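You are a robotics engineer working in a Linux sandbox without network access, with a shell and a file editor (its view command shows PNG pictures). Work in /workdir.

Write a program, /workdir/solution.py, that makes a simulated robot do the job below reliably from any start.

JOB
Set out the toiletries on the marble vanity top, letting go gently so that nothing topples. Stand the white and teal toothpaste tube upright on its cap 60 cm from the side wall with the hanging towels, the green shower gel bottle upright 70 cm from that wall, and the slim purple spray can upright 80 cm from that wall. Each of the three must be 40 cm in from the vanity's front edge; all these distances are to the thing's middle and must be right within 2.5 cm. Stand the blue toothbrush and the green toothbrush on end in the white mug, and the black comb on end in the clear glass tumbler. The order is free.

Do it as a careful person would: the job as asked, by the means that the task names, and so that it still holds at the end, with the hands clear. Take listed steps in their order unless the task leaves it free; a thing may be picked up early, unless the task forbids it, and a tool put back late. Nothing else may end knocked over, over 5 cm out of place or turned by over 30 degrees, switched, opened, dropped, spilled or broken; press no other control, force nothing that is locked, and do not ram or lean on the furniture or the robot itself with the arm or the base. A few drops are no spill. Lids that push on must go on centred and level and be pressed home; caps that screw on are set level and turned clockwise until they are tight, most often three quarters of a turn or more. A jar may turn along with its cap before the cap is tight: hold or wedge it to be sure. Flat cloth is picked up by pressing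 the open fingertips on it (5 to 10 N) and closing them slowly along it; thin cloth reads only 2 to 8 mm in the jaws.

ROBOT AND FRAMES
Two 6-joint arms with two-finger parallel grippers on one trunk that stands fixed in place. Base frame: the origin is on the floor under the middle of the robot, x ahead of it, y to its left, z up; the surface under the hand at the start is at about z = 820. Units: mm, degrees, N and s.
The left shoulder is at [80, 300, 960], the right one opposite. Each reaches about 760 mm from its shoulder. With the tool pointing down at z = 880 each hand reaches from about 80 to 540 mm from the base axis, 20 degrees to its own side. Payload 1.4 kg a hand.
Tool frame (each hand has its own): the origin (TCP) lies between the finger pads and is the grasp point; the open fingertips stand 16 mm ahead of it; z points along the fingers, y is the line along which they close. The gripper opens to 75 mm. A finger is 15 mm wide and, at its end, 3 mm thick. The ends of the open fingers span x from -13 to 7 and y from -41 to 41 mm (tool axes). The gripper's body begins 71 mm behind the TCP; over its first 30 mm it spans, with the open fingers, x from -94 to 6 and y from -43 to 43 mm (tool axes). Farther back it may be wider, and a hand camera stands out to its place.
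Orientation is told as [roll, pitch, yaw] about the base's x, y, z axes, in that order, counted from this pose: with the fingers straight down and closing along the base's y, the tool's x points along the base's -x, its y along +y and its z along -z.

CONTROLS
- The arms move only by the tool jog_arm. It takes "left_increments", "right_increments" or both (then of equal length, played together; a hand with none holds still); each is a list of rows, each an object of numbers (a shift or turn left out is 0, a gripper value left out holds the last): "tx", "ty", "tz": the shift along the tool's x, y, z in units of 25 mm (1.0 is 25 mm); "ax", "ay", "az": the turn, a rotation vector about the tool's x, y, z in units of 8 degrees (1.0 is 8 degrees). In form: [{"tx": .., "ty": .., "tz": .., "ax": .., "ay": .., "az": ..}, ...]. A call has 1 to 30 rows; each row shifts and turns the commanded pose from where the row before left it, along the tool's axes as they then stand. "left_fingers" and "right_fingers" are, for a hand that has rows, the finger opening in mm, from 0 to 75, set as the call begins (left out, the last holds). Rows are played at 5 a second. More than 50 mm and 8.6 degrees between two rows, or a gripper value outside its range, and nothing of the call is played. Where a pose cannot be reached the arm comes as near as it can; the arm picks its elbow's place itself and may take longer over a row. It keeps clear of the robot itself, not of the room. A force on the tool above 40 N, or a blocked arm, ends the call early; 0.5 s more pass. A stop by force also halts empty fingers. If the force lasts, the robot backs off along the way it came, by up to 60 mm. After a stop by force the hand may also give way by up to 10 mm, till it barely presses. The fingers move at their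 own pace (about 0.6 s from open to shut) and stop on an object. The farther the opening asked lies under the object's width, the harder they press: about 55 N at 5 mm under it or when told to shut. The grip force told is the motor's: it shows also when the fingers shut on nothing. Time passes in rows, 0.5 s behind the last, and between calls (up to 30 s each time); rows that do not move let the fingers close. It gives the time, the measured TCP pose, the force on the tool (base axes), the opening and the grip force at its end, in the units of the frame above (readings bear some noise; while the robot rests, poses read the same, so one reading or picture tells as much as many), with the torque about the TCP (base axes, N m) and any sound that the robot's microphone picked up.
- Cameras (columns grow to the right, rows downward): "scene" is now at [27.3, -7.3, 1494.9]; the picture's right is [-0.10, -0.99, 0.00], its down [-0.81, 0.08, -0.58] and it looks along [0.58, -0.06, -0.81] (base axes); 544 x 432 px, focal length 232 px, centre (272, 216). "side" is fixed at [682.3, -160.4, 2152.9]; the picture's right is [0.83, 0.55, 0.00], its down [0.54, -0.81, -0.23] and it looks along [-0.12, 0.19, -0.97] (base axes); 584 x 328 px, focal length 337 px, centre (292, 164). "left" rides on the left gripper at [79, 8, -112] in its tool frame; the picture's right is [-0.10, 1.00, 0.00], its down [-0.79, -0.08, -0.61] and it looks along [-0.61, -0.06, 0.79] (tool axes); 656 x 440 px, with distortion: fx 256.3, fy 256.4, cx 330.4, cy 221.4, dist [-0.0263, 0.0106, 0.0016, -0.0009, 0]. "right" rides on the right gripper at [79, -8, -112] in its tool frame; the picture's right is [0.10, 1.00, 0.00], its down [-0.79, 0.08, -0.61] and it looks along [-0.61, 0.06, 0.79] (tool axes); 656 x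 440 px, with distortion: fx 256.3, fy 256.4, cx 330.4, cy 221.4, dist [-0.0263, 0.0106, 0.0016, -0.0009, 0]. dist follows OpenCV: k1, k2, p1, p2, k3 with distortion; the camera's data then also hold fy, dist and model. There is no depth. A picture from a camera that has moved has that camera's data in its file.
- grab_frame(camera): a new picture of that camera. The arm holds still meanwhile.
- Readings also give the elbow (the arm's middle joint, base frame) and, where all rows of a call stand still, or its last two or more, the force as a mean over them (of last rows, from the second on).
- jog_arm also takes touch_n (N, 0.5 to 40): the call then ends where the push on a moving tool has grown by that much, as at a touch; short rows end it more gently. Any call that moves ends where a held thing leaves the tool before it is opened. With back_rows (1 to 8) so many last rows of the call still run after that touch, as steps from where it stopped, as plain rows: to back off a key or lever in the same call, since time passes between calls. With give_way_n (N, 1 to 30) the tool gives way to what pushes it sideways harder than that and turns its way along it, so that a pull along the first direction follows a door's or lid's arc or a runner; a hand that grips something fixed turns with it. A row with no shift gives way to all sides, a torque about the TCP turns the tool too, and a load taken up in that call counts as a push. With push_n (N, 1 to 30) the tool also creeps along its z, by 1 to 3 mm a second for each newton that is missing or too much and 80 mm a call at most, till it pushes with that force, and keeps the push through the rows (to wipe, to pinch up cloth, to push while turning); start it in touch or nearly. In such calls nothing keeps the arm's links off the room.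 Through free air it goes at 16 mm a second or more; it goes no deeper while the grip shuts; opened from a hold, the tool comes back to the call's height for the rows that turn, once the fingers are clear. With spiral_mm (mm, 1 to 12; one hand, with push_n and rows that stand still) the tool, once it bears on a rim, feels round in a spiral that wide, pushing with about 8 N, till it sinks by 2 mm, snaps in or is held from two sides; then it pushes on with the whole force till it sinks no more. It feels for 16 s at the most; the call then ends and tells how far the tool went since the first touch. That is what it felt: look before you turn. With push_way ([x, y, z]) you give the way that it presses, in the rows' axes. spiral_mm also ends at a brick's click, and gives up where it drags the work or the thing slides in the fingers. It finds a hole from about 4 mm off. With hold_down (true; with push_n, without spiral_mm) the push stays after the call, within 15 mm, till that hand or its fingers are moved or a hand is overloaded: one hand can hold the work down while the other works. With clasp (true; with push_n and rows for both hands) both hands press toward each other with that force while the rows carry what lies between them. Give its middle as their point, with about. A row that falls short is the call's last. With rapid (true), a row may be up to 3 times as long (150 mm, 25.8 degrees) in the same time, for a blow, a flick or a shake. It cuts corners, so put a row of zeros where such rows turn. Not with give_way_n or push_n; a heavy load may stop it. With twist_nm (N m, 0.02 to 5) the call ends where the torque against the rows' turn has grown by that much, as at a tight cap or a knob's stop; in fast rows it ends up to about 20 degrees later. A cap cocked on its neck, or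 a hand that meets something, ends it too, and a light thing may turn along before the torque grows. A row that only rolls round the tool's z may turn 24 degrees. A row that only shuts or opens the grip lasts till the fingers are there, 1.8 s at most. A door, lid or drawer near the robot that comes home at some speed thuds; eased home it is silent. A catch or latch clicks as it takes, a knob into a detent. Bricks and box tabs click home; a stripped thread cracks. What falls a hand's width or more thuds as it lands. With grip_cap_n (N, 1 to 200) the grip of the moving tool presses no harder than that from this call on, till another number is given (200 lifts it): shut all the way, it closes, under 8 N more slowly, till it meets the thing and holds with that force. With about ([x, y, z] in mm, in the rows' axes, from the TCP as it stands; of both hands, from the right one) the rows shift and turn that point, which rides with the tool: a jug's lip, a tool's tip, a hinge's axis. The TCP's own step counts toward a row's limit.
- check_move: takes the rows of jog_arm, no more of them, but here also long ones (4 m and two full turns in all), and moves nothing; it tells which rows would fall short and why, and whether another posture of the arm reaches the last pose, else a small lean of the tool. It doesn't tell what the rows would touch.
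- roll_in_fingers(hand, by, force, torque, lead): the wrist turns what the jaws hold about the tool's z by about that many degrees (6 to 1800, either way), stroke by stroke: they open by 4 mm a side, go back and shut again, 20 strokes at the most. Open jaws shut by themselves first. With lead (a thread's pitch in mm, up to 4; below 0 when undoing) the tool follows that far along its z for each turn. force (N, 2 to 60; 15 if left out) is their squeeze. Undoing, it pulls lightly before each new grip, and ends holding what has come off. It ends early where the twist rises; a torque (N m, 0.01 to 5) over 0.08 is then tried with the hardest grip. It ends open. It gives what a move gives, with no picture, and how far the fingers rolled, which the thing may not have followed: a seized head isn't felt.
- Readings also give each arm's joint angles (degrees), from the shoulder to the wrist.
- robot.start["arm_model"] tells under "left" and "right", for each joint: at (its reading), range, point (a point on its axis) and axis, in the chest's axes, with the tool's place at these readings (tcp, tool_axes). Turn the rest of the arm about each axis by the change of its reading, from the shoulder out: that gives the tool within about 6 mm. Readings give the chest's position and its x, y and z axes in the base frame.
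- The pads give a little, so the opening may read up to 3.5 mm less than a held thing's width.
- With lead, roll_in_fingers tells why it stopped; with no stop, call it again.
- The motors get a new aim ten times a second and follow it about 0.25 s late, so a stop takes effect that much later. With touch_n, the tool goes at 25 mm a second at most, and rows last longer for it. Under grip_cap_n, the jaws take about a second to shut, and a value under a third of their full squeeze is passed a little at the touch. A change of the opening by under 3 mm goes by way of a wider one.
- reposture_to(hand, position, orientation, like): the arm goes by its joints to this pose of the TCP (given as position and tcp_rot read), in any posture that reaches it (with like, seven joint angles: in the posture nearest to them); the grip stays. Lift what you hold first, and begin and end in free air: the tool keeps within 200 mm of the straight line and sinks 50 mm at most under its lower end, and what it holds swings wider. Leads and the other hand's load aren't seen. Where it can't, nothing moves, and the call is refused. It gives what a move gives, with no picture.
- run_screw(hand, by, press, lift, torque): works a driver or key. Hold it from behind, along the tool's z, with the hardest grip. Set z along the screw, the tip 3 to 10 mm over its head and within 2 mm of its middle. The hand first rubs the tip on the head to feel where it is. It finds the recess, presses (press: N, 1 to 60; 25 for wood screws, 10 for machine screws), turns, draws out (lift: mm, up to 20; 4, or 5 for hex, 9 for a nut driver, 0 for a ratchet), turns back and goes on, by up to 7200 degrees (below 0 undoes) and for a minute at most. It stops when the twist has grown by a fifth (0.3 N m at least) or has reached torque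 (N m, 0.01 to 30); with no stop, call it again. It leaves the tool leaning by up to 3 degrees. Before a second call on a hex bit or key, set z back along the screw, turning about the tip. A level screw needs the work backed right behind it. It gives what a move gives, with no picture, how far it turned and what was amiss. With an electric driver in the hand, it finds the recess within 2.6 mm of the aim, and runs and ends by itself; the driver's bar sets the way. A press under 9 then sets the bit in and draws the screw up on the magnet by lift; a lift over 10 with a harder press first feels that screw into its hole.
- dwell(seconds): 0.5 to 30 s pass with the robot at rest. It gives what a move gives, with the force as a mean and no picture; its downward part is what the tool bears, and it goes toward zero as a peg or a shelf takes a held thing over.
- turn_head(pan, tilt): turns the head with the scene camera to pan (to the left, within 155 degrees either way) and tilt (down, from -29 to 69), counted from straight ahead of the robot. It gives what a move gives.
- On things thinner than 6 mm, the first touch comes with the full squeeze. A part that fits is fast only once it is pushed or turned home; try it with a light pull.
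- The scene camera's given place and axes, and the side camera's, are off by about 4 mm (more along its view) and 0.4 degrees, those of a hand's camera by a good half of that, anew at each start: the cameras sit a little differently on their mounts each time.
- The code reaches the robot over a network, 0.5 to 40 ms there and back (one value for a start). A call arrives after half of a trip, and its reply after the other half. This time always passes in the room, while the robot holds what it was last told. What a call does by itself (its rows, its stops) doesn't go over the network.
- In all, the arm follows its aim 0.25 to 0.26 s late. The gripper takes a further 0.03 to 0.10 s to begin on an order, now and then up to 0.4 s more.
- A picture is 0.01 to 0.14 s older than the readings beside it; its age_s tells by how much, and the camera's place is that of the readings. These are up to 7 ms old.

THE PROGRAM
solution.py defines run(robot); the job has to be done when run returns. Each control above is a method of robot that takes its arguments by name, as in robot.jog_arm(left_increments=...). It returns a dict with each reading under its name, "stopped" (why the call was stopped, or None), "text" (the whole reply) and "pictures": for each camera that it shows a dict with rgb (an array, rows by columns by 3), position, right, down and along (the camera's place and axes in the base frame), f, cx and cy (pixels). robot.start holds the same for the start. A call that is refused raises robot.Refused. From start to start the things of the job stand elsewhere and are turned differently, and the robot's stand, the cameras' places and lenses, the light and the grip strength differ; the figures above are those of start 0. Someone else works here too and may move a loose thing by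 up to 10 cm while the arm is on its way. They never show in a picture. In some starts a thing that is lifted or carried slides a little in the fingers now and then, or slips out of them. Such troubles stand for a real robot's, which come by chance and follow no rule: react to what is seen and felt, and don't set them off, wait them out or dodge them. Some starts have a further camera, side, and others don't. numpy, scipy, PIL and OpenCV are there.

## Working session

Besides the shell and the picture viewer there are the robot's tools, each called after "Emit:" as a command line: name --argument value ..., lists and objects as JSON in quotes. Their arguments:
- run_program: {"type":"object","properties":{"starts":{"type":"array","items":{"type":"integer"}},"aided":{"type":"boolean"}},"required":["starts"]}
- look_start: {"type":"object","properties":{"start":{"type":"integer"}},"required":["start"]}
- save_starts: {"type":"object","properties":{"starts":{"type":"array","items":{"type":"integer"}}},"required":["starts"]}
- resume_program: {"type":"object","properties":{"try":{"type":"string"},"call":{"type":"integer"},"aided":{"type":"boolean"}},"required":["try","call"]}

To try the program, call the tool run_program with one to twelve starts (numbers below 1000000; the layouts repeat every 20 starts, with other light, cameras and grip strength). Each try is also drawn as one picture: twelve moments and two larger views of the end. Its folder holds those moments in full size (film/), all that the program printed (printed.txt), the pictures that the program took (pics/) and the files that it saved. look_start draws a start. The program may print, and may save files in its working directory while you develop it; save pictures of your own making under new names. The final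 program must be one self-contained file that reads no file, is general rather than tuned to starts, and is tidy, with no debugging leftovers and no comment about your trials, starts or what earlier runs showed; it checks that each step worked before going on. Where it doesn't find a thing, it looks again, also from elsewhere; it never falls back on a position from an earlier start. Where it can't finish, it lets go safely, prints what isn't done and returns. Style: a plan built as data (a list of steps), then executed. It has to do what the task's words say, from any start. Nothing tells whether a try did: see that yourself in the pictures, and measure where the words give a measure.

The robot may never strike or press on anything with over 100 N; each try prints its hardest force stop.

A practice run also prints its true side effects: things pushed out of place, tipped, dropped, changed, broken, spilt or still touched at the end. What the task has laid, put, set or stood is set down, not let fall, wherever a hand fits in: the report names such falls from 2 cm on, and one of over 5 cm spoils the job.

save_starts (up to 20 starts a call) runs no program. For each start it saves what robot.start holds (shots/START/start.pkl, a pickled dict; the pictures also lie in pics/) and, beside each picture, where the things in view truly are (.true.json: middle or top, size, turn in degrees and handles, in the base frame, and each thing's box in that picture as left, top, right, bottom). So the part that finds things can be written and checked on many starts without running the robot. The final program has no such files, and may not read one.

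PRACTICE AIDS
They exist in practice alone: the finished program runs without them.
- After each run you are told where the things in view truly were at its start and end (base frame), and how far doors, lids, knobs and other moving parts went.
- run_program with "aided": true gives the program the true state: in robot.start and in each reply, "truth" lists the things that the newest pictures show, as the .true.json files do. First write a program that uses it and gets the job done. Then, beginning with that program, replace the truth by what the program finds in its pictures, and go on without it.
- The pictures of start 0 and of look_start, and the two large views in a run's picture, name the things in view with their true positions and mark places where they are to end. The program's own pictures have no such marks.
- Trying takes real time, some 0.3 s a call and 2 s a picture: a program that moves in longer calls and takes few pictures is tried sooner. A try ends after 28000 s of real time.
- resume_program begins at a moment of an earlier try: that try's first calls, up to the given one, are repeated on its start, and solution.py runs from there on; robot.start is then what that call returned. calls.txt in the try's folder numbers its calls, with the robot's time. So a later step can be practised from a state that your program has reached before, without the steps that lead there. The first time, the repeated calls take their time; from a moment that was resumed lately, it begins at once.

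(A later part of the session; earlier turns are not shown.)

View /workdir/runs/021_start202/film.png

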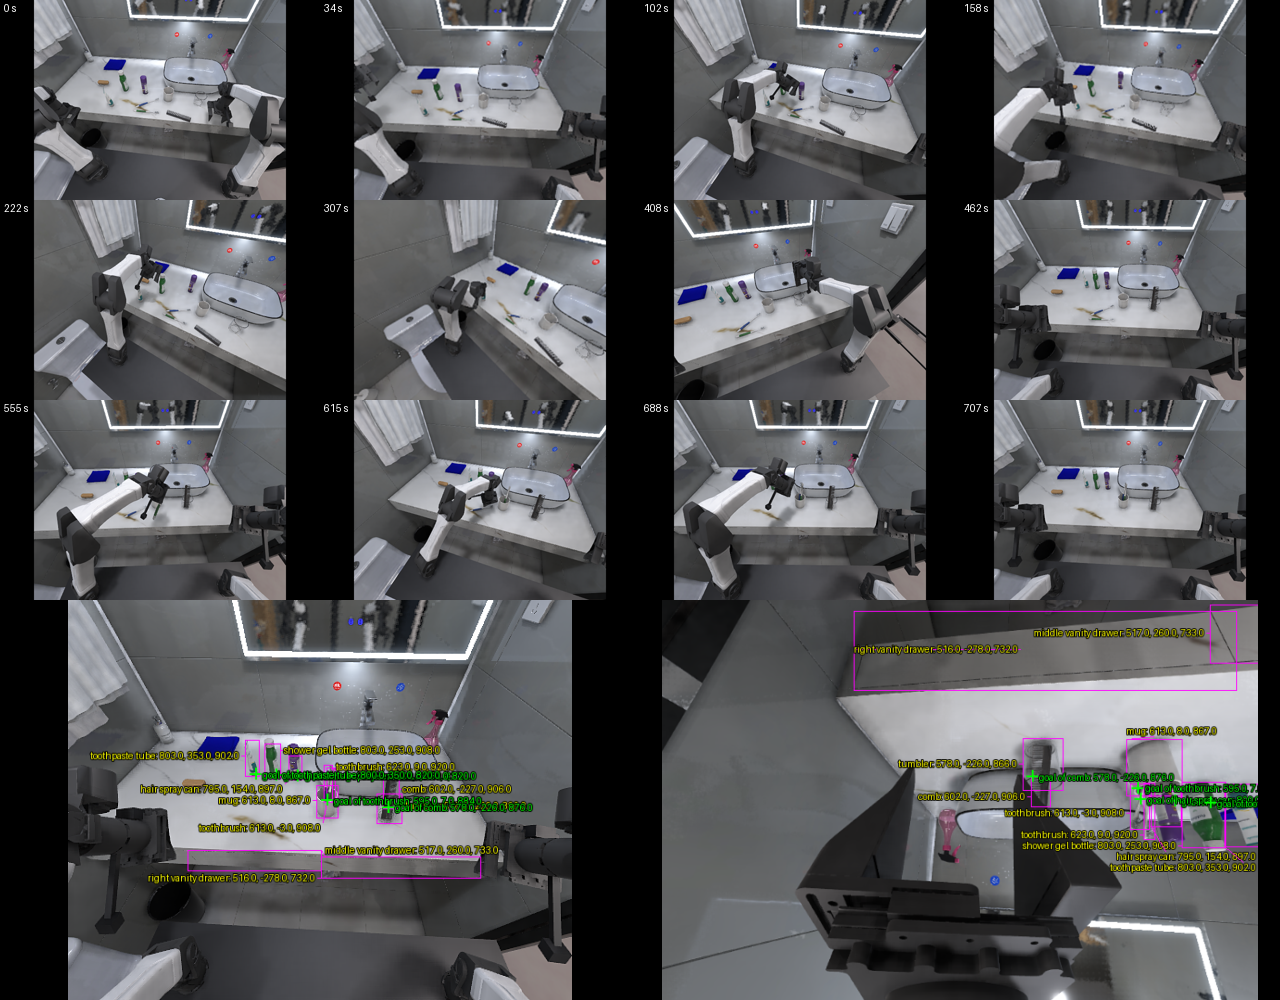

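```bash
cd /workdir; wc -l runs/021_start202/calls.txt; awk '{print substr($0,1,150)}' runs/021_start202/calls.txt | sed -n '1,12p'; ls runs/021_start202/pics | tr '\n' ' '; cat dev/build.py; ls dev
```

```text
588 runs/021_start202/calls.txt
1 1.6 s turn_head
2 3.0 s dwell
3 3.0 s grab_frame
4 4.2 s turn_head
5 5.5 s dwell
6 5.6 s grab_frame
7 9.1 s jog_arm
8 12.3 s jog_arm
9 13.4 s turn_head
10 14.7 s dwell
11 14.7 s grab_frame
12 16.3 s turn_head
000_left.json 000_left.png 000_right.json 000_right.png 000_scene.json 000_scene.png 000_side.json 000_side.png 003_scene.json 003_scene.png 006_scene.json 006_scene.png 012_scene.json 012_scene.png 015_scene.json 015_scene.png 018_scene.json 018_scene.png 021_left.json 021_left.png 025_left.json 025_left.png 028_left.json 028_left.png 032_left.json 032_left.png 035_left.json 035_left.png 039_left.json 039_left.png 043_right.json 043_right.png 046_right.json 046_right.png 050_right.json 050_right.png 053_right.json 053_right.png 058_left.json 058_left.png 062_scene.json 062_scene.png 065_left.json 065_left.png 069_scene.json 069_scene.png 076_left.json 076_left.png 114_left.json 114_left.png 117_scene.json 117_scene.png 119_right.json 119_right.png 124_left.json 124_left.png 127_scene.json 127_scene.png 130_left.json 130_left.png 133_scene.json 133_scene.png 138_left.json 138_left.png 174_left.json 174_left.png 177_scene.json 177_scene.png 181_left.json 181_left.png 184_scene.json 184_scene.png 187_left.json 187_left.png 190_scene.json 190_scene.png 195_left.json 195_left.png 231_left.json 231_left.png 234_scene.json 234_scene.png 238_left.json 238_left.png 241_scene.json 241_scene.png 244_left.json 244_left.png 247_scene.json 247_scene.png 253_left.json 253_left.png 287_left.json 287_left.png 290_scene.json 290_scene.png 295_right.json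 295_right.png 298_scene.json 298_scene.png 304_right.json 304_right.png 324_right.json 324_right.png 327_scene.json 327_scene.png 332_right.json 332_right.png 335_scene.json 335_scene.png 340_right.json 340_right.png 343_scene.json 343_scene.png 350_right.json 350_right.png 353_scene.json 353_scene.png 395_scene.json 395_scene.png 398_scene.json 398_scene.png 401_scene.json 401_scene.png 403_left.json 403_left.png 405_right.json 405_right.png 408_left.json 408_left.png 411_left.json 411_left.png 414_left.json 414_left.png 417_left.json 417_left.png 421_left.json 421_left.png 424_left.json 424_left.png 427_right.json 427_right.png 430_right.json 430_right.png 433_right.json 433_right.png 436_right.json 436_right.png 441_left.json 441_left.png 444_scene.json 444_scene.png 448_left.json 448_left.png 465_left.json 465_left.png 468_scene.json 468_scene.png 473_left.json 473_left.png 476_scene.json 476_scene.png 478_right.json 478_right.png 518_left.json 518_left.png 521_scene.json 521_scene.png 523_right.json 523_right.png 527_left.json 527_left.png 530_scene.json 530_scene.png 534_left.json 534_left.png 553_left.json 553_left.png 556_scene.json 556_scene.png 560_left.json 560_left.png 563_scene.json 563_scene.png 565_right.json 565_right.png 599_left.json 599_left.png 603_scene.json 603_scene.png 605_right.json 605_right.png 609_scene.json 609_scene.png 612_scene.json 612_scene.png 615_scene.json 615_scene.png 617_left.json 617_left.png 619_right.json 619_right.png import glob,sys
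parts=sorted(glob.glob('/workdir/src/*.py'))
text=''.join(open(p).read().rstrip('\n')+'\n\n\n' for p in parts).rstrip('\n')+'\n'
open('/workdir/dev/sol.py','w').write(text)
if len(sys.argv)>1:
    hook=''.join('\n\n'+open('/workdir/dev/'+h+'.py').read() for h in sys.argv[1:] if h!='final')
    open('/workdir/solution.py','w').write(text+hook)
print(len(text.splitlines()),'lines')
aided.py
armlib.py
build.py
calib0.py
calib1.py
ed.py
edges0.py
exp1.py
hull.py
kin0.py
lib.py
listall.py
log.py
manh.py
mock.py
mont.py
par.sh
res.py
sol.py
surveyonly.py
t_armerr.py
t_calib.py
t_cup.py
t_cup2.py
t_find.py
t_fits.py
t_lie.py
t_line.py
t_low.py
t_map.py
t_mem.py
t_moves.py
t_near.py
t_plan.py
t_room.py
t_tmp.py
truthlib.py
```

```bash
cd /workdir; cat dev/mont.py | head -30; python - <<'E'
import cv2,numpy as np
d='runs/021_start202/pics/'
n=['340_right','350_right','353_scene','395_scene','405_right','427_right']
ims=[cv2.resize(cv2.imread(d+x+'.png'),(656,440)) for x in n]
for im,x in zip(ims,n): cv2.putText(im,x,(5,20),0,0.7,(0,255,255),2)
cv2.imwrite('pics/a.png',np.vstack([np.hstack(ims[:2]),np.hstack(ims[2:4]),np.hstack(ims[4:])]))
E
sed -n '325,385p' runs/021_start202/calls.txt | tr '\n' ';'
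```

```text
import sys,cv2,numpy as np
# mont.py out cols scale files...
out=sys.argv[1];cols=int(sys.argv[2]);sc=float(sys.argv[3]);fs=sys.argv[4:]
ims=[cv2.imread(f) for f in fs]
ims=[cv2.resize(i,None,fx=sc,fy=sc,interpolation=cv2.INTER_CUBIC if sc>1 else cv2.INTER_AREA) for i in ims]
h=max(i.shape[0] for i in ims);w=max(i.shape[1] for i in ims)
rows=(len(ims)+cols-1)//cols
M=np.zeros((rows*h,cols*w,3),np.uint8)
for k,i in enumerate(ims):
    r,c=divmod(k,cols);M[r*h:r*h+i.shape[0],c*w:c*w+i.shape[1]]=i
    cv2.putText(M,'/'.join(fs[k].split('/')[-3:]),(c*w+3,r*h+12),0,0.4,(0,255,255),1)
cv2.imwrite(out,M)
325 406.9 s turn_head;326 408.2 s dwell;327 408.2 s grab_frame;328 410.0 s jog_arm;329 410.7 s jog_arm;330 411.4 s jog_arm;331 412.1 s jog_arm;332 412.9 s jog_arm;333 413.6 s jog_arm;334 414.3 s jog_arm;335 415.0 s jog_arm;336 415.8 s jog_arm;337 416.5 s jog_arm;338 417.2 s jog_arm;339 418.0 s jog_arm;340 418.7 s jog_arm;341 419.4 s jog_arm;342 420.1 s jog_arm;343 420.9 s jog_arm;344 421.6 s jog_arm;345 422.3 s jog_arm;346 423.1 s jog_arm;347 423.9 s jog_arm;348 424.6 s jog_arm;349 425.4 s jog_arm;350 426.1 s jog_arm;351 426.8 s jog_arm;352 427.5 s jog_arm;353 428.3 s jog_arm;354 429.0 s jog_arm;355 429.7 s jog_arm;356 443.1 s jog_arm;357 443.8 s jog_arm;358 444.7 s jog_arm;359 445.4 s jog_arm;360 446.1 s jog_arm;361 446.9 s jog_arm;362 447.6 s jog_arm;363 448.7 s jog_arm;364 450.6 s jog_arm;365 453.9 s jog_arm;366 455.4 s turn_head;367 456.7 s dwell;368 456.7 s grab_frame;369 458.3 s turn_head;370 459.6 s dwell;371 459.6 s grab_frame;372 460.9 s turn_head;373 462.2 s dwell;374 462.3 s grab_frame;375 463.6 s dwell;376 463.6 s grab_frame;377 464.9 s dwell;378 465.0 s grab_frame;379 471.9 s jog_arm;380 473.2 s dwell;381 473.2 s grab_frame;382 475.4 s jog_arm;383 476.7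 s dwell;384 476.7 s grab_frame;385 478.9 s jog_arm;
```

View /workdir/pics/a.png

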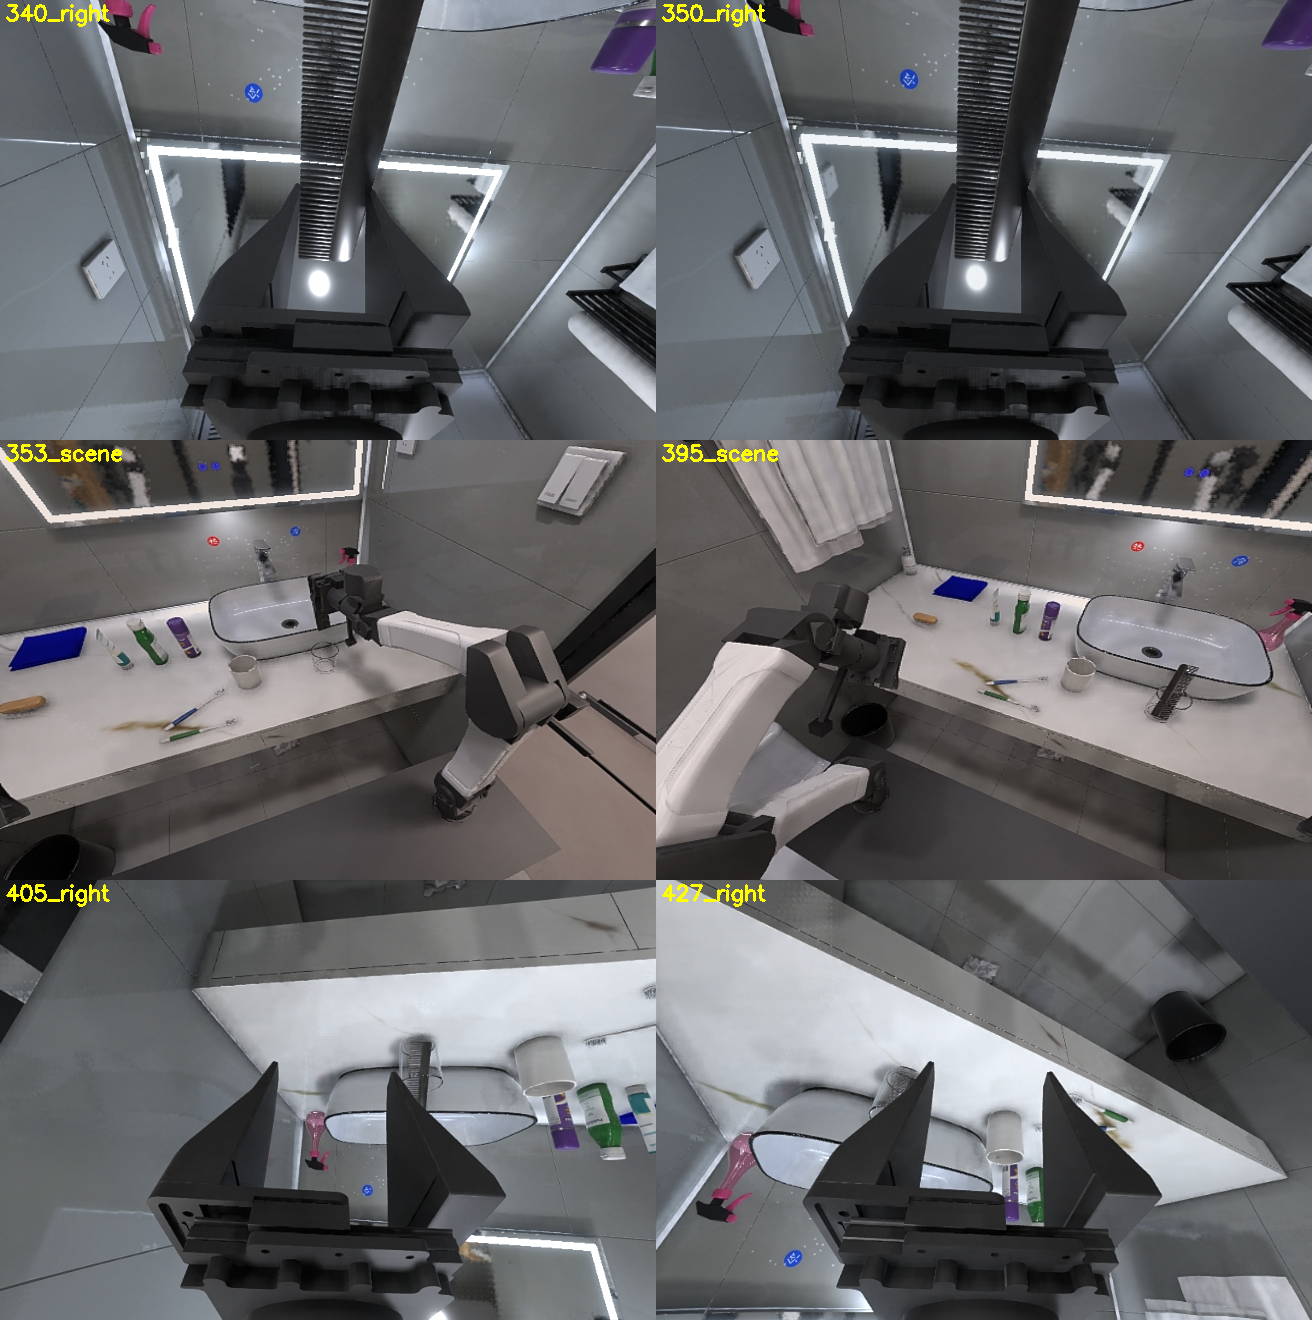

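```bash
cd /workdir/dev; cat log.py; cat res.py; python build.py truthlib log
```

```text
import pickle, time, traceback
np.set_printoptions(precision=1, suppress=True, linewidth=200)
LOG, SHOTS, STATE = open("log.txt", "w"), [], {"truth": [], "now": [], "t": 0, "n": 0, "last": {}}
_print = print
JOGS = open("jogs.txt", "w")
from collections import defaultdict
COST = defaultdict(lambda: np.zeros(4))


def say(*a):
    _print("%4.0f #%d" % (STATE["t"], STATE["n"]), *a, file=LOG, flush=True)


def print(*a):
    say("PRINT", *a)
    _print(*a)


def ints(v):
    return ",".join("%d" % round(x) for x in np.ravel(v))


class Proxy:
    def __init__(self, robot):
        self._r, self.start, self.Refused = robot, robot.start, robot.Refused

    def __getattr__(self, name):
        def call(**kw):
            t0 = time.time()
            r = getattr(self._r, name)(**kw)
            COST[name] += np.array([1, time.time() - t0, len(kw.get("left_increments", kw.get("right_increments", ()))), len(r.get("pictures", ()))])
            STATE["t"] = r.get("t", STATE["t"])
            STATE["n"] += 1
            if name == "jog_arm":
                STATE["now"] = []
                side = "left" if "left_increments" in kw else "right"
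                _print("#%d %s rows %d read %s rot %s q %s F %s gap %.1f" % (STATE["n"], side[0], len(kw[side + "_increments"]), ints(r[side + "_position"]), ints(r[side + "_tcp_rot"]),
                       ints(r[side + "_joint angles"]), ints(r[side + "_wrist_force"]), r[side + "_finger_gap"]), end=" ", file=JOGS)
            if name == "grab_frame":
                STATE["truth"] = r.get("truth", [])
                STATE["now"] = STATE["now"] + STATE["truth"]
                for t in STATE["truth"]:
                    if t["name"] in TRUE_NAMES and t["name"] != "toothbrush":
                        old = STATE["last"].get(t["name"])
                        if old and t["name"] in ("mug", "tumbler", "nail brush") and np.linalg.norm(np.subtract(old["centre"], t["centre"])) > 3:
                            say("   ** moved", t["name"], old["centre"], t["centre"])
                        STATE["last"][t["name"]] = t
            odd = {k: v for k, v in r.items() if any(w in k for w in ("sound", "heard", "reach")) or (k == "stopped" and v)}
            if odd:
                say("   !!", name, odd)
            if name == "jog_arm" and not odd and any(w in r["text"] for w in ("thud", "click", "slip", "left the")):
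                say("   !!text", r["text"][-300:])
            return r
        return call


def spy(cls, name, after):
    old = cls[name] if isinstance(cls, dict) else getattr(cls, name)

    def new(*a, **k):
        out = old(*a, **k)
        try:
            after(out, *a, **k)
        except Exception:
            say("HOOK", traceback.format_exc()[-200:])
        return out
    cls.__setitem__(name, new) if isinstance(cls, dict) else setattr(cls, name, new)


def keep_view(view, self, *a):
    w = STATE.get("worker")
    view.index = len(SHOTS)
    SHOTS.append(dict(png=cv2.imencode(".png", view.rgb)[1], free=np.packbits(view.free > 0.5), focal=view.focal, centre=view.centre, pose=view.pose,
                      read_pose=view.read_pose, arm=view.arm and view.arm.side, truth=STATE["truth"], t=STATE["t"], n=STATE["n"],
                      tools=[(a.pose, a.opening) for a in self.arms]))


FITS = []


def note(kind, views, world, name, pose, text, **more):
    FITS.append(dict(kind=kind, views=[v.index for v in views], world=dict(world.__dict__), name=name, pose=pose, **more))
    truth = [t for v in views[::-1] for t in SHOTS[v.index]["truth"]]
    say("   %s[%d] %s" % (kind, len(FITS) - 1, name[:5]), "v%d" % len(views), "NONE" if pose is None else "err " + pose_error(name, pose, truth), text)


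def grip_note(out, views, world, name, tool, grip):
    truth = [t for v in views for t in SHOTS[v.index]["truth"]]
    note("grip", views, world, name, tool @ inverse(out), "was " + pose_error(name, tool @ inverse(grip), truth), tool=tool, grip=grip)


def all_note(out, views, world, names):
    truth = [t for v in views for t in SHOTS[v.index]["truth"]]
    FITS.append(dict(kind="all", views=[v.index for v in views], world=dict(world.__dict__), names=names))
    if any(t["name"] == "vanity top" for t in truth):
        say("room", ints(np.array([world.front, world.left_wall, world.right_wall]) - true_room(truth)))
    say("   all[%d]" % (len(FITS) - 1), " | ".join(n[:3] + " " + (pose_error(n, out[n], truth) if n in out else "NONE") for n in names if n != "basin"))


G = globals()
spy(Eyes, "from_hand", keep_view)
spy(Eyes, "from_head", keep_view)
spy(G, "find_near", lambda out, views, world, name, guess: note("near", views, world, name, out and out.pose, out and "q%d s%.1f d%d" % (100 * out.quality, out.seen, distance(out.pose, guess)), guess=guess))
spy(G, "find_in_cup", lambda out, views, world, name, cup, guess: note("cup", views, world, name, out.pose, "q%d s%.1f" % (100 * out.quality, out.seen), guess=guess, cup=cup))
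spy(G, "find_grip", grip_note)
_check_unmoved, _refine = Worker.check_unmoved, refine_resting


def check_unmoved(self, arm, name, tool):
    def refine(sights, name, pose, **k):
        out = _refine(sights, name, pose, **k)
        note("last", [s.view for s in sights], self.world, name, out.pose, "q%d s%.1f lat%.0f" % (100 * out.quality, out.seen, (inverse(tool) @ out.pose @ inverse(pose) @ tool)[1, 3]), guess=pose)
        return out
    G["refine_resting"] = refine
    try:
        return _check_unmoved(self, arm, name, tool)
    finally:
        G["refine_resting"] = _refine


Worker.check_unmoved = check_unmoved
spy(G, "turn_to_handle", lambda out, views, world: note("handle", views, world, "mug", out, ""))
spy(G, "find_anywhere", all_note)
spy(Worker, "confirm", lambda out, s, views, names: out and say("   doubtful", {n: f and round(float(f.quality), 2) for n, f in out.items()}))
spy(Arm, "lower", lambda out, s, t, b: say("   lower", out, "miss", ints(place_of(s.pose) - place_of(t)), ints(turn_between(t, s.pose)), "lag", ints(place_of(s.read_pose()) - place_of(s.aim)), "F", ints(s.reading[s.side + "_wrist_force"])))
spy(Arm, "play", lambda out, s, *a, **k: _print("lag", ints(place_of(s.read_pose()) - place_of(s.aim)), "aimq", ints(s.joints_for(s.aim)), file=JOGS, flush=True))
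spy(G, "find_path", lambda out, world, arm, start, end, *a, **k: _print("PATH", ints(place_of(start)), out and [ints(place_of(p)) + " %d/%d" % (bearing(p[:3, 2]), lean_of(p) - 90) for p in out], file=JOGS))
spy(Arm, "grasp", lambda out, s, *a: say("   grasp", s.opening, "z%.0f" % s.pose[2, 3]))
spy(Arm, "settle", lambda out, s, t, within=2, **k: say("   settle miss", ints(place_of(s.pose) - place_of(t)), ints(turn_between(t, s.pose))) if distance(s.pose, t) > 2 + within else None)
_carry_out, _init, _run = Worker.carry_out, Worker.__init__, run


def carry_out(self, m):
    a, b = m.start @ m.grip, m.goal @ m.grip
    say("MOVE", m.thing, m.arm.side, "%.0f/%.0f" % (m.ease, m.merit), ints(place_of(a)), "%d/%d" % (bearing(a[:3, 2]), lean_of(a) - 90), "->", ints(place_of(b)), "%d/%d" % (bearing(b[:3, 2]), lean_of(b) - 90), m.goals.cup)
    return _carry_out(self, m)


def init(self, robot):
    STATE["worker"] = self
    _init(self, robot)


Worker.carry_out, Worker.__init__ = carry_out, init


def run(robot):
    t0 = time.time()
    try:
        _run(Proxy(robot))
    except Exception:
        say(traceback.format_exc())
        _print(traceback.format_exc()[-400:])
    w = STATE["worker"]
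    say("END real %.0f s" % (time.time() - t0), {k: ints(v) for k, v in COST.items()})
    arms = [dict(offsets=a.offsets, sag=a.sag, mount=a.mount, mount_error=a.mount_error) for a in w.arms]
    pickle.dump(dict(shots=SHOTS, fits=FITS, arms=arms, head_error=w.eyes.head_error, world=w.world and dict(w.world.__dict__)), open("log.pkl", "wb"))
import sys,glob,re
# compact log view
for run in sys.argv[1:]:
    for d in sorted(glob.glob(f'/workdir/runs/{run}*')):
        print('==',d.split('/')[-1])
        for l in open(d+'/log.txt'):
            l=re.sub(r'\s+',' ',l).strip()
            m=re.search(r'err (-?\d+),(-?\d+),(-?\d+)',l)
            if m and max(abs(int(x)) for x in m.groups())<9 and 'all[' not in l and not re.search(r' d([2-9]\d|\d\d\d)',l): continue
            m=re.search(r'lower True miss (-?\d+),(-?\d+),(-?\d+)',l)
            if m and abs(int(m.group(3)))<8: continue
            if ' grasp ' in l or 'handle[' in l or 'settle miss' in l: continue
            if 'MOVE' in l: l=re.sub(r' (\S+,\S+,\S+) \S+ -> .*',r' \1',l)
            print(l[:170])
1872 lines
```

Emit:
run_program --starts '[202,223]' --aided true

```text
start 202: the program ran to its end; ended at 801 s after 668 calls; force stops 0; side effects: none; picture: runs/022_start202/film.png
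truly, at the start (base frame, mm): shower gel bottle middle [664.0, 374.0, 908.0], turned 0.0 degrees; vanity top top [880.0, 480.0, 820.0], turned -90.0 degrees; hair spray can middle [642.0, 201.0, 897.0], turned -147.0 degrees; toothpaste tube middle [482.0, 431.0, 902.0], turned 28.0 degrees; toothbrush middle [533.0, 162.0, 828.0], turned -59.0 degrees; mug middle [613.0, 8.0, 867.0], turned 4.0 degrees; toothbrush middle [450.0, 159.0, 828.0], turned -90.0 degrees; comb middle [443.0, -77.0, 822.0], turned 74.0 degrees; tumbler middle [577.0, -228.0, 866.0], turned -43.0 degrees; right vanity drawer middle [516.0, -278.0, 732.0], slid to 0.0 (shut 0.0, open 300.0); left vanity drawer middle [518.0, 710.0, 733.0], slid to 0.0 (shut 0.0, open 220.0); door lever middle [125.0, -619.0, 972.0], turned to -0.0 degrees (shut 0.0, open 35.0); nail brush middle [700.0, 589.0, 837.0], turned -90.0 degrees
truly, at the end (base frame, mm): shower gel bottle middle [804.0, 254.0, 908.0], turned -6.0 degrees; vanity top top [880.0, 480.0, 820.0], turned -90.0 degrees; hair spray can middle [797.0, 153.0, 897.0], turned -129.0 degrees; toothpaste tube middle [803.0, 354.0, 902.0], turned 4.0 degrees; toothbrush middle [615.0, -11.0, 918.0], turned -6.0 degrees; mug middle [613.0, 8.0, 867.0], turned 4.0 degrees; toothbrush middle [614.0, 0.0, 908.0], turned -24.0 degrees; comb middle [600.0, -229.0, 906.0], turned -2.0 degrees; tumbler middle [576.0, -228.0, 866.0], turned -40.0 degrees; door lever middle [125.0, -619.0, 972.0], turned to -0.0 degrees (shut 0.0, open 35.0); light switch middle [389.0, -590.0, 1392.0], turned to 5.0 degrees (shut -5.0, open 5.0); right vanity drawer middle [516.0, -278.0, 732.0], slid to 0.0 (shut 0.0, open 300.0); middle vanity drawer middle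 [517.0, 260.0, 733.0], slid to 0.0 (shut 0.0, open 300.0)
truly, parts that move: right vanity drawer slides from 0 (shut) to 300 (open) mm: 0 at the start, 0 to 0 on the way, 0 at the end; left vanity drawer slides from 0 (shut) to 220 (open) mm: 0 at the start, 0 to 0 on the way, 0 at the end; door lever turns from 0 (shut) to 35 (open) degrees: -0 at the start, -0 to -0 on the way, -0 at the end; full flush button slides from 0 (shut) to 6 (open) mm: -0 at the start, -0 to -0 on the way, -0 at the end; half flush button slides from 0 (shut) to 6 (open) mm: -0 at the start, -0 to -0 on the way, -0 at the end; shower gel bottle flip lid turns from 0 (shut) to 150 (open) degrees: -0 at the start, -0 to -0 on the way, -0 at the end; light switch turns from -5 (shut) to 5 (open) degrees: 5 at the start, 5 to 5 on the way, 5 at the end; fan switch turns from -5 (shut) to 5 (open) degrees: -5 at the start, -5 to -5 on the way, -5 at the end
Trouble with the comb: the comb meets nothing to stand on.
Not done: comb.

start 223: the program ran to its end; ended at 1099 s after 959 calls; force stops 0; side effects: none; picture: runs/022_start223/film.png
truly, at the start (base frame, mm): shower gel bottle middle [689.0, 267.0, 908.0], turned 0.0 degrees; vanity top top [830.0, 530.0, 820.0], turned -90.0 degrees; hair spray can middle [545.0, 73.0, 897.0], turned 14.0 degrees; toothpaste tube middle [585.0, 198.0, 902.0], turned -159.0 degrees; toothbrush middle [470.0, 55.0, 828.0], turned -90.0 degrees; mug middle [523.0, -188.0, 867.0], turned -137.0 degrees; toothbrush middle [400.0, 55.0, 828.0], turned -90.0 degrees; comb middle [373.0, -144.0, 822.0], turned -81.0 degrees; tumbler middle [526.0, -333.0, 866.0], turned 64.0 degrees; middle vanity drawer middle [467.0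, 310.0, 733.0], slid to 0.0 (shut 0.0, open 300.0); right vanity drawer middle [466.0, -228.0, 732.0], slid to 0.0 (shut 0.0, open 300.0); lid middle [545.0, 73.0, 964.0], turned 14.0 degrees; shower gel bottle flip lid middle [689.0, 267.0, 1000.0], turned to -0.0 degrees (shut 0.0, open 150.0); nail brush middle [650.0, 485.0, 837.0], turned -90.0 degrees; door lever middle [75.0, -569.0, 972.0], turned to -0.0 degrees (shut 0.0, open 35.0)
truly, at the end (base frame, mm): shower gel bottle middle [753.0, 298.0, 908.0], turned 20.0 degrees; vanity top top [830.0, 530.0, 820.0], turned -90.0 degrees; hair spray can middle [754.0, 194.0, 897.0], turned 58.0 degrees; toothpaste tube middle [746.0, 392.0, 902.0], turned -89.0 degrees; toothbrush middle [522.0, -131.0, 903.0], turned 91.0 degrees; mug middle [510.0, -170.0, 867.0], turned -135.0 degrees; toothbrush middle [527.0, -133.0, 910.0], turned 110.0 degrees; comb middle [550.0, -333.0, 906.0], turned 179.0 degrees; tumbler middle [526.0, -333.0, 866.0], turned 64.0 degrees; door lever middle [75.0, -569.0, 972.0], turned to -0.0 degrees (shut 0.0, open 35.0); middle vanity drawer middle [467.0, 310.0, 733.0], slid to 0.0 (shut 0.0, open 300.0); right vanity drawer middle [466.0, -228.0, 732.0], slid to 0.0 (shut 0.0, open 300.0)
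truly, parts that move: middle vanity drawer slides from 0 (shut) to 300 (open) mm: 0 at the start, 0 to 0 on the way, 0 at the end; right vanity drawer slides from 0 (shut) to 300 (open) mm: 0 at the start, 0 to 0 on the way, 0 at the end; shower gel bottle flip lid turns from 0 (shut) to 150 (open) degrees: -0 at the start, -0 to -0 on the way, -0 at the end; door lever turns from 0 (shut) to 35 (open) degrees: -0 at the start, -0 to -0 on the way, -0 at the end; light switch turns from -5 (shut) to 5 (open) degrees: 5 at the start, 5 to 5 on the way, 5 at the end; fan switch turns from -5 (shut) to 5 (open) degrees: -5 at the start, -5 to -5 on the way, -5 at the end; left vanity drawer slides from 0 (shut) to 220 (open) mm: 0 at the start, 0 to 0 on the way, 0 at the end; tap lever turns from 0 (shut) to 24 (open) degrees: -0 at the start, -0 to -0 on the way, -0 at the end
Trouble with the shower gel: the left hand does not rise.
Trouble with the green toothbrush: the green toothbrush meets something before it is down.
Trouble with the green toothbrush: the green toothbrush cannot be set down as it is held now.
All six things are in their places.
```

```bash
cd /workdir; grep -n "" runs/022_start202/log.txt | sed -n '/MOVE comb/,/MOVE.*tooth/p' | cut -c1-190; echo; sed -n '/MOVE shower/,$p' runs/022_start223/log.txt | cut -c1-190 | sed 's/  */ /g'
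```

```text
32: 334 #260 MOVE comb right 16/28 447,-53,836 74/82 -> 590,-226,945 7/6 tumbler
33: 348 #268    near[18] comb v2 err -6,0,0 a1 q84 s1.3 d2
34: 353 #272    last[19] comb v1 err -9,-4,0 a1 q97 s0.8 lat1
35: 358 #279    lower True miss -1,0,-5 0,0,0 lag 0,0,18 F 3,2,8
36: 362 #281    grasp 39.0 z831
37: 374 #292    grip[20] comb v2 err -8,-1,-3 a1 was -4,0,1 a1
38: 374 #292    near[21] tumbl v2 err -6,0,0 q52 s2.0 d3
39: 385 #300    grip[22] comb v2 err -12,2,-26 a1 was -7,2,-9 a1
40: 385 #300    near[23] tumbl v2 err -4,4,0 q23 s0.8 d4
41: 393 #309    grip[24] comb v2 err -10,2,-28 a2 was -12,2,-26 a1
42: 393 #309    near[25] tumbl v2 err -5,4,0 q22 s0.8 d4
43: 413 #335    lower False miss 0,0,-26 0,0,0 lag 0,-1,3 F 2,0,1
44: 413 #335 PRINT Trouble with the comb: the comb meets nothing to stand on.
45: 430 #340    lower True miss 4,0,119 0,-3,0 lag 8,0,34 F -3,0,6
46: 447 #356    doubtful {'comb': 0.07}
47: 488 #386    doubtful {'comb': 0.02}
48: 488 #386 room 0,-1,-11
49: 488 #386    all[26] com NONE
50: 488 #386 MOVE green toothbrush left 21/16 449,141,836 18/90 -> 606,1,938 -28/13 mug

 150 #99 MOVE shower gel left 24/38 688,262,932 -2/8 -> 751,292,932 7/8 None
 160 #106 near[6] showe v2 err 0,-5,0 y0 q75 s1.4 d4
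 167 #112 near[7] showe v2 err -3,-4,0 y-2 q79 s1.1 d3
 174 #117 last[8] showe v1 err -1,-5,0 y-4 q67 s0.8 lat-0
 180 #119 grasp 40.5 z933
 185 #125 !! jog_arm {'stopped': 'stopped in row 1 (left hand): the arm was blocked; the commanded pose is now the measured one'}
 189 #130 !! jog_arm {'stopped': 'stopped in row 1 (left hand): the arm was blocked; the commanded pose is now the measured one'}
 191 #132 PRINT Trouble with the shower gel: the left hand does not rise.
 195 #135 !! jog_arm {'stopped': 'stopped in row 1 (left hand): the arm was blocked; the commanded pose is now the measured one'}
 202 #144 lower True miss 2,0,1 0,-2,0 lag 4,-1,15 F -2,0,1
 214 #154 near[9] showe v2 err 0,-4,0 y4 q69 s1.6 d3
 229 #168 MOVE shower gel left 24/37 694,260,932 2/8 -> 751,293,932 23/8 None
 244 #175 near[10] showe v2 err 1,-6,0 y5 q73 s1.4 d3
 251 #181 near[11] showe v2 err -4,-2,0 y6 q85 s1.1 d6
 258 #186 last[12] showe v1 err -1,0,0 y7 q60 s0.8 lat2
 263 #188 grasp 41.0 z932
 284 #212 lower True miss 1,0,-2 0,-1,-1 lag -2,3,-12 F -2,1,1
 298 #223 near[13] showe v2 err 0,-4,0 y0 q83 s1.3 d3
 298 #223 MOVE spray can left 23/30 544,67,932 -45/8 -> 752,192,932 0/8 None
 309 #232 near[14] spray v3 err -6,-3,0 q68 s3.0 d2
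 317 #240 near[15] spray v3 err -7,-4,0 q56 s2.6 d1
 325 #245 last[16] spray v1 err -5,-6,0 q63 s0.7 lat-0
 330 #247 grasp 46.7 z932
 350 #269 lower True miss 1,0,-4 0,-1,0 lag -1,0,-8 F 2,-1,1
 366 #282 near[17] spray v3 err -5,-3,0 q62 s2.3 d5
 366 #282 MOVE comb right 19/33 366,-119,836 55/90 -> 535,-333,947 -3/14 tumbler
 381 #290 near[18] comb v2 err -3,-3,0 a1 q67 s0.9 d3
 386 #294 last[19] comb v1 err -3,-4,0 a0 q72 s0.8 lat0
 392 #301 lower True miss 1,0,-5 0,0,0 lag 5,3,17 F 1,2,9
 396 #303 grasp 39.3 z831
 408 #314 grip[20] comb v2 err -8,0,-4 a81 was -6,0,-2 a82
 408 #314 near[21] tumbl v2 err -6,0,0 q50 s2.0 d1
 417 #320 grip[22] comb v2 err -3,3,-5 a29 was -6,3,-8 a29
 417 #320 near[23] tumbl v2 err -4,2,0 q25 s0.8 d2
 438 #346 lower True miss 3,0,-5 0,-2,0 lag 6,1,19 F -4,0,4
 450 #356 cup[24] comb v2 err -6,0,2 a64 q64 s1.3
 450 #356 MOVE green toothbrush left 19/14 401,136,836 112/90 -> 549,-170,937 -46/8 mug
 465 #365 near[25] green v2 err 0,70,-3 h-1,-6,1 q60 s1.2 d6
 470 #369 last[26] green v1 err 0,72,-3 h-1,-4,1 q75 s0.9 lat-1
 476 #376 lower True miss 0,-1,-7 0,0,0 lag 1,0,8 F 1,0,9
 479 #378 grasp 12.4 z829
 494 #392 grip[27] green v3 err 18,-52,44 h-8,1,-5 was 18,-50,42 h-6,3,-6
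 494 #392 near[28] mug v3 err -11,-3,0 y7 q51 s2.0 d5
 508 #403 grip[29] green v3 err 21,-10,54 h-10,4,-13 was 23,-12,55 h-2,-4,-15
 508 #403 near[30] mug v3 err 0,1,0 y9 q21 s1.8 d11
 520 #413 grip[31] green v3 err 9,-10,57 h-12,-8,-16 was 9,-11,56 h-12,-10,-17
 520 #413 near[32] mug v3 err -82,-123,0 y139 q29 s1.6 d139
 526 #416 ** moved mug [523.0, -187.0, 867.0] [509.0, -171.0, 867.0]
 530 #421 grip[33] green v3 err 55,-7,32 h-12,-5,-3 was 56,-6,34 h-11,-4,-2
 530 #421 near[34] mug v3 err -5,-4,0 y4 q51 s2.4 d18
 530 #421 handle[35] mug v3 err -5,-4,0 y9 
 546 #434 grip[36] green v3 err 4,-7,58 h-15,-4,-15 was 5,-8,58 h-14,-5,-15
 563 #455 lower True miss 1,1,57 0,-1,-2 lag 2,5,33 F -5,8,6
 578 #472 grip[37] green v2 err 59,-7,32 h-9,-5,-2 was 55,-7,33 h-12,-5,-2
 578 #472 near[38] mug v2 err -4,-3,0 y8 q55 s1.5 d0
 590 #481 grip[39] green v3 err 7,-6,57 h-11,-4,-17 was 8,-6,58 h-11,-4,-15
 590 #481 near[40] mug v3 err -3,-1,0 y8 q24 s0.8 d2
 603 #497 lower True miss 1,0,58 0,-1,-2 lag 1,2,28 F -3,3,5
 619 #514 grip[41] green v2 err 60,-6,31 h-8,-7,-4 was 58,-5,30 h-10,-6,-4
 619 #514 near[42] mug v2 err -5,-2,0 y8 q65 s1.6 d0
 630 #523 grip[43] green v3 err 16,-7,57 h-8,-5,-15 was 16,-8,55 h-7,-6,-17
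 630 #523 near[44] mug v3 err -4,-2,0 y8 q21 s0.8 d0
 643 #538 lower True miss 0,0,57 0,-1,-1 lag 2,4,31 F -6,10,6
 652 #549 PRINT Trouble with the green toothbrush: the green toothbrush meets something before it is down.
 662 #556 grip[45] green v2 err 5,72,-5 h-1,-4,-2 was 6,72,-4 h-1,-4,0
 672 #569 lower True miss 0,0,-3 0,0,0 lag 2,1,10 F 0,-1,10
 683 #579 near[46] green v2 err 7,68,-3 h-2,-7,1 q72 s1.2 d4
 700 #594 cup[47] comb v5 err -7,-2,0 a66 q75 s3.2
 700 #594 MOVE green toothbrush left 19/14 405,128,836 -143/90 -> 535,-149,937 -45/8 mug
 718 #602 near[48] green v2 err 7,70,-3 h-2,-6,1 q59 s1.2 d6
 723 #606 last[49] green v1 err 7,71,-3 h-2,-5,1 q76 s0.9 lat-0
 729 #613 lower True miss 0,1,-7 0,0,0 lag 1,1,8 F -1,1,8
 733 #615 grasp 12.1 z829
 747 #629 grip[50] green v3 err 34,-42,44 h-9,-1,-4 was 33,-40,42 h-11,1,-5
 747 #629 near[51] mug v3 err -10,-5,0 y7 q46 s2.0 d6
 760 #639 grip[52] green v3 err 22,-12,57 h-9,2,-11 was 23,-13,56 h-1,-5,-14
 760 #639 near[53] mug v3 err -2,0,0 y10 q24 s1.8 d12
 767 #644 ** moved mug [511.0, -169.0, 867.0] [514.0, -173.0, 867.0]
 771 #649 grip[54] green v3 err 25,-10,54 h0,-9,-17 was 22,-10,54 h-4,-9,-16
 771 #649 near[55] mug v3 err -3,-2,0 y7 q16 s0.8 d12
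 792 #675 lower True miss 1,-2,26 0,-1,-1 lag 2,-1,34 F -4,5,5
 811 #696 grip[56] green v2 err 71,-9,-25 h1,-7,-33 was 69,-8,-24 h1,-5,-33
 811 #696 near[57] mug v2 err -4,-2,0 y7 q59 s1.4 d11
 824 #707 grip[58] green v3 err 63,-7,37 h21,-5,-20 was 60,-6,26 h18,-5,-30
 824 #707 near[59] mug v3 err -78,-124,0 y132 q24 s1.7 d142
 835 #715 grip[60] green v3 err 78,-29,-31 h6,-10,-11 was 77,-26,-22 h8,-8,-29
 835 #715 near[61] mug v3 err -3,-3,0 y7 q49 s3.0 d2
 835 #715 PRINT Trouble with the green toothbrush: the green toothbrush cannot be set down as it is held now.
 846 #722 grip[62] green v2 err 70,55,-9 h11,6,-8 was 67,51,-9 h8,3,-7
 859 #739 lower True miss 2,-2,-6 1,0,0 lag 5,-2,10 F -1,0,12
 868 #748 near[63] green v2 err -6,-5,-3 h-5,-6,1 q53 s0.7 d92
 885 #763 cup[64] comb v5 err -6,-1,0 a66 q76 s3.1
 885 #763 MOVE blue toothbrush left 21/15 467,32,836 0/85 -> 542,-153,937 -45/8 mug
 904 #773 near[65] blue v3 err -6,-4,-3 h-6,-4,1 q67 s1.4 d4
 910 #778 last[66] blue v1 err -5,0,-3 h-6,0,1 q101 s0.8 lat0
 920 #790 lower True miss 1,0,-10 0,0,0 lag 2,-2,12 F 6,-8,7
 923 #792 grasp 8.8 z826
 938 #806 grip[67] blue v3 err -7,-3,-1 h-9,-1,2 was -3,-6,2 h-5,-4,4
 938 #806 near[68] mug v3 err -10,-5,0 y7 q44 s2.0 d8
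 951 #815 grip[69] blue v3 err -4,-1,-5 h-7,1,-5 was -9,4,-8 h-12,7,-9
 951 #815 near[70] mug v3 err -1,-1,0 y7 q34 s1.8 d9
 976 #845 lower True miss 0,-1,-4 0,-1,0 lag 1,0,6 F -5,3,2
 989 #857 cup[71] blue v3 err -8,-8,0 h-8,-5,-2 q36 s0.9
 989 #857 MOVE green toothbrush left 13/6 390,174,835 46/65 -> 507,-185,938 -23/21 mug
1002 #865 near[72] green v2 err -7,-1,-3 h-7,-2,1 q93 s0.9 d7
1007 #869 last[73] green v1 err -9,-1,-3 h-9,0,1 q90 s0.8 lat-1
1014 #878 lower True miss 0,1,-3 0,1,0 lag 1,1,18 F -8,-1,14
1017 #880 grasp 8.2 z832
1030 #892 grip[74] green v2 err -3,-7,-3 h-6,-4,-1 was -1,-6,1 h-4,-3,4
1030 #892 near[75] mug v2 err -12,-3,0 y4 q60 s1.0 d3
1030 #892 cup[76] blue v2 err -11,-5,0 h-10,-2,-2 q34 s0.4
1042 #902 grip[77] green v3 err 0,-4,-4 h-5,-3,-5 was -2,-3,-6 h-7,-2,-6
1042 #902 near[78] mug v3 err -5,-1,0 y4 q32 s1.7 d7
1066 #932 lower True miss 1,-2,-6 0,-1,0 lag 5,-4,25 F -5,4,5
1078 #940 ** moved mug [516.0, -172.0, 867.0] [510.0, -170.0, 867.0]
1081 #945 cup[79] green v3 err -2,-2,-1 h-5,-1,-1 q48 s0.6
1081 #945 cup[80] blue v3 err -6,-4,1 h-3,0,-1 q45 s0.6
1098 #959 cup[81] comb v5 err -6,0,1 a65 q73 s3.1
1098 #959 cup[82] green v5 err -33,-26,10 h-24,-14,4 q36 s1.3
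1098 #959 cup[83] blue v5 err 2,-5,1 h4,-2,-1 q41 s1.5
1098 #959 PRINT All six things are in their places.
1098 #959 END real 2167 s {'turn_head': '62,108,0,0', 'dwell': '155,288,0,0', 'grab_frame': '155,248,0,155', 'jog_arm': '587,1349,1649,0'}
```

```bash
cd /workdir/dev; cat lib.py truthlib.py
```

```text
import sys,pickle,time,json,glob; sys.path.insert(0,'/workdir/dev')
from sol import *
exec(open('/workdir/dev/truthlib.py').read())
np.set_printoptions(precision=1,suppress=True,linewidth=200)
class R: pass
def load_run(run):
    d=pickle.load(open(glob.glob(f'/workdir/runs/{run}*/log.pkl')[0],'rb'))
    r=R(); r.start=pickle.load(open('/workdir/shots/0/start.pkl','rb')); arms={}
    for h,a in zip(('left','right'),d['arms']):
        arms[h]=Arm(r,h); arms[h].__dict__.update(a); arms[h].set_errors(a['offsets'],a['sag'])
    for s in d['shots']:
        rgb=cv2.imdecode(s['png'],1); P=s['read_pose']
        v=View(dict(rgb=rgb,f=s['focal'][0],fy=s['focal'][1],cx=s['centre'][0]+.5,cy=s['centre'][1]+.5,position=P[:3,3],right=P[:3,0],down=P[:3,1],along=P[:3,2]),arms.get(s['arm']))
        v.pose=(P@d['head_error'] if 'head_error' in d else s['pose']) if not v.arm else v.arm.true_from_read(P@inverse(v.arm.mount))@v.arm.mount@v.arm.mount_error; v.free=np.unpackbits(s['free'])[:rgb.shape[0]*rgb.shape[1]].reshape(rgb.shape[:2]).astype(np.float32); s['view']=v
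    return d['shots'],arms,d
def draw(v,things,z=1,im=None,col=(255,0,0)):
    if im is None: im=cv2.resize(v.rgb,None,fx=z,fy=z,interpolation=cv2.INTER_CUBIC)
    for n,p in things.items():
        sh=SHAPES[n]; t=np.linspace(0,2*np.pi,40); m=np.zeros(im.shape[:2],np.uint8); rings=[]
        for h,a,b in sh.profile:
            c,s=np.cos(t),np.sin(t)
            if sh.boxy: c,s=np.sign(c)*abs(c)**.4,np.sign(s)*abs(s)**.4
            px,dep=v.project(carry(p,np.stack([a*c,b*s,h+0*t],-1))); rings.append(((px+.5)*z-.5,dep))
        if min(d.min() for _,d in rings)<10: continue
        for a,b in zip(rings,rings[1:]): cv2.fillConvexPoly(m,cv2.convexHull(np.vstack([a[0],b[0]]).round().astype(np.int32)),1)
        cs,_=cv2.findContours(m,cv2.RETR_EXTERNAL,cv2.CHAIN_APPROX_NONE)
        for c in cs:
            for q in c[::3,0]: im[q[1],q[0]]=col
    return im
def crop(v,name,pose,size=300,things=None,col=(255,0,0),more=None):
    px,_=v.project(carry(pose,surface_of(name))); c=(px.min(0)+px.max(0))/2; half=min(max((px.max(0)-px.min(0)).max()/2*1.25,20),230); z=size/2/half
    w=View.__new__(View); w.__dict__.update(v.__dict__); M=np.array([[z,0,size/2-z*c[0]],[0,z,size/2-z*c[1]]])
    w.rgb=cv2.warpAffine(v.rgb,M,(size,size),flags=cv2.INTER_CUBIC); w.focal=v.focal*z; w.centre=M[:,:2]@v.centre+M[:,2]
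    im=draw(w,{name:pose} if things is None else things,col=col)
    if more: im=draw(w,more,im=im,col=(0,255,255))
    return np.ascontiguousarray(im[::-1,::-1] if v.arm else im)
def sheet(ims,cols,path):
    ims=list(ims); ims+= [np.zeros_like(ims[0])]*(-len(ims)%cols)
    cv2.imwrite('/workdir/pics/'+path,np.vstack([np.hstack(ims[i:i+cols]) for i in range(0,len(ims),cols)])[...,::-1])
def show_fits(run,idx,path='a.png',size=300,full=False):
    S,arms,d=load_run(run); ims=[]
    for i in idx:
        f=d['fits'][i]
        for k in f['views'][:3]:
            s=S[k]; T=true_things([t for j in f['views'][::-1] for t in S[j]['truth']][::-1]); n=f['name']; p=f['pose'] if f['pose'] is not None else f['guess']
            if full: im=cv2.resize(np.ascontiguousarray(draw(s['view'],{n:p})[::-1,::-1] if s['arm'] else draw(s['view'],{n:p})),(size*3//2,size))
            else: im=crop(s['view'],n,p,size,more={n:T[n]} if n in T and SHAPES[n].stands else None)
            cv2.putText(im,str(i),(3,14),0,.5,(255,255,0),1); ims.append(im)
    sheet(ims,1600//ims[0].shape[1],path)
def unroll(v,n,T):
    sh=SHAPES[n]; to=place_of(v.pose)-place_of(T); to[2]=0; to/=np.linalg.norm(to); side=np.cross(UP,to)
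    h,s=np.meshgrid(np.arange(200,-10,-.5),np.arange(-50,50,.5),indexing='ij')
    loc=T[:3,:3].T@to; a,b=sh.section(h); r=1/np.hypot(loc[0]/a,loc[1]/b)
    P=place_of(T)+h[...,None]*UP+s[...,None]*side+r[...,None]*to
    im=v.sample(v.rgb,v.project(P)[0]).copy()
    for z in range(0,200,20): im[int((200-z)*2),:12]=(255,0,0); cv2.putText(im,str(z),(14,int((200-z)*2)+4),0,.35,(255,255,0),1)
    return im
TRUE_NAMES = {"toothpaste tube": "toothpaste tube", "shower gel bottle": "shower gel", "hair spray can": "spray can",
              "comb": "comb", "mug": "mug", "tumbler": "tumbler", "nail brush": "nail brush", "toothbrush": "toothbrush"}


def true_things(truth):
    out, brushes = {}, []
    for t in truth:
        n = TRUE_NAMES.get(t["name"])
        if not n:
            continue
        c, yaw = np.array(t["centre"], float), t["yaw"]
        if n in ("toothbrush", "comb"):
            L = t["size"][0]
            if abs(t.get("tilt", 0)) > 20 and t["foot_top_z"][1] > 880:
                pose = shift(*c) @ turn("z", yaw) @ turn("y", 90 - t["tilt"]) @ turn("z", 90) @ shift(z=-L / 2)
            else:
                pose = shift(c[0], c[1], TOP + (5 if n == "toothbrush" else 2)) @ turn("z", yaw) @ turn("y", 90) @ turn("z", 90) @ shift(z=-L / 2)
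            if n == "toothbrush":
                brushes.append(pose)
            else:
                out[n] = pose
        else:
            if n == "mug":
                c[:2] -= 18.5 * np.array([np.cos(np.radians(yaw)), np.sin(np.radians(yaw))])
            out[n] = shift(c[0], c[1], t["foot_top_z"][0]) @ turn("z", yaw)
    brushes.sort(key=lambda p: middle_of("green toothbrush", p)[0])
    out.update(zip(("green toothbrush", "blue toothbrush"), brushes))
    return out


def true_room(truth):
    top = [t for t in truth if t["name"] == "vanity top"][0]["top"]
    return top[0] - 480, top[1] + 470, top[1] + 470 - 1550


def pose_error(name, pose, truth):
    """Short text: the middle's error, and the error of the heading."""
    ts = [t for t in truth if TRUE_NAMES.get(t["name"], "?").split()[-1] == name.split()[-1]]
    if not ts:
        return "?"
    m = middle_of(name, pose)
    t = min(ts, key=lambda t: np.linalg.norm(t["centre"] - m))
    c = np.array(t["centre"], float)
    if name == "mug":
        c[:2] -= 18.5 * np.array([np.cos(np.radians(t["yaw"])), np.sin(np.radians(t["yaw"]))])
    c[2] += {"shower gel": 4.5, "spray can": 6, "mug": 0.5}.get(name, 0) * (t.get("tilt", 0) < 45)
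    e = m - c
    text = "%d,%d,%d" % tuple(np.round(e))
    if "handles" in t and "toothb" in name:
        text += " h%d,%d,%d" % tuple(np.round(carry(pose, np.array([[0, 0, 57.]]))[0] - t["handles"][0]))
    elif name == "comb":
        axis = (turn("z", t["yaw"]) @ turn("y", 90 - t.get("tilt", 0)))[:3, 2]
        text += " a%d" % round(np.degrees(np.arccos(np.clip(abs(axis @ pose[:3, 2]), -1, 1))))
    elif name == "mug":
        text += " y%d" % round(wrapped(bearing(pose[:3, 0]) - t["yaw"]))
    elif SHAPES[name].flat and stands(pose):
        text += " y%d" % round(wrapped(bearing(pose[:3, 0]) - t["yaw"], 180))
    if SHAPES[name].stands and (t.get("tilt", 0) > 1 or lean_of(pose) > 1):
        text += " t%d/%d" % (lean_of(pose), t.get("tilt", 0))
    return text
```

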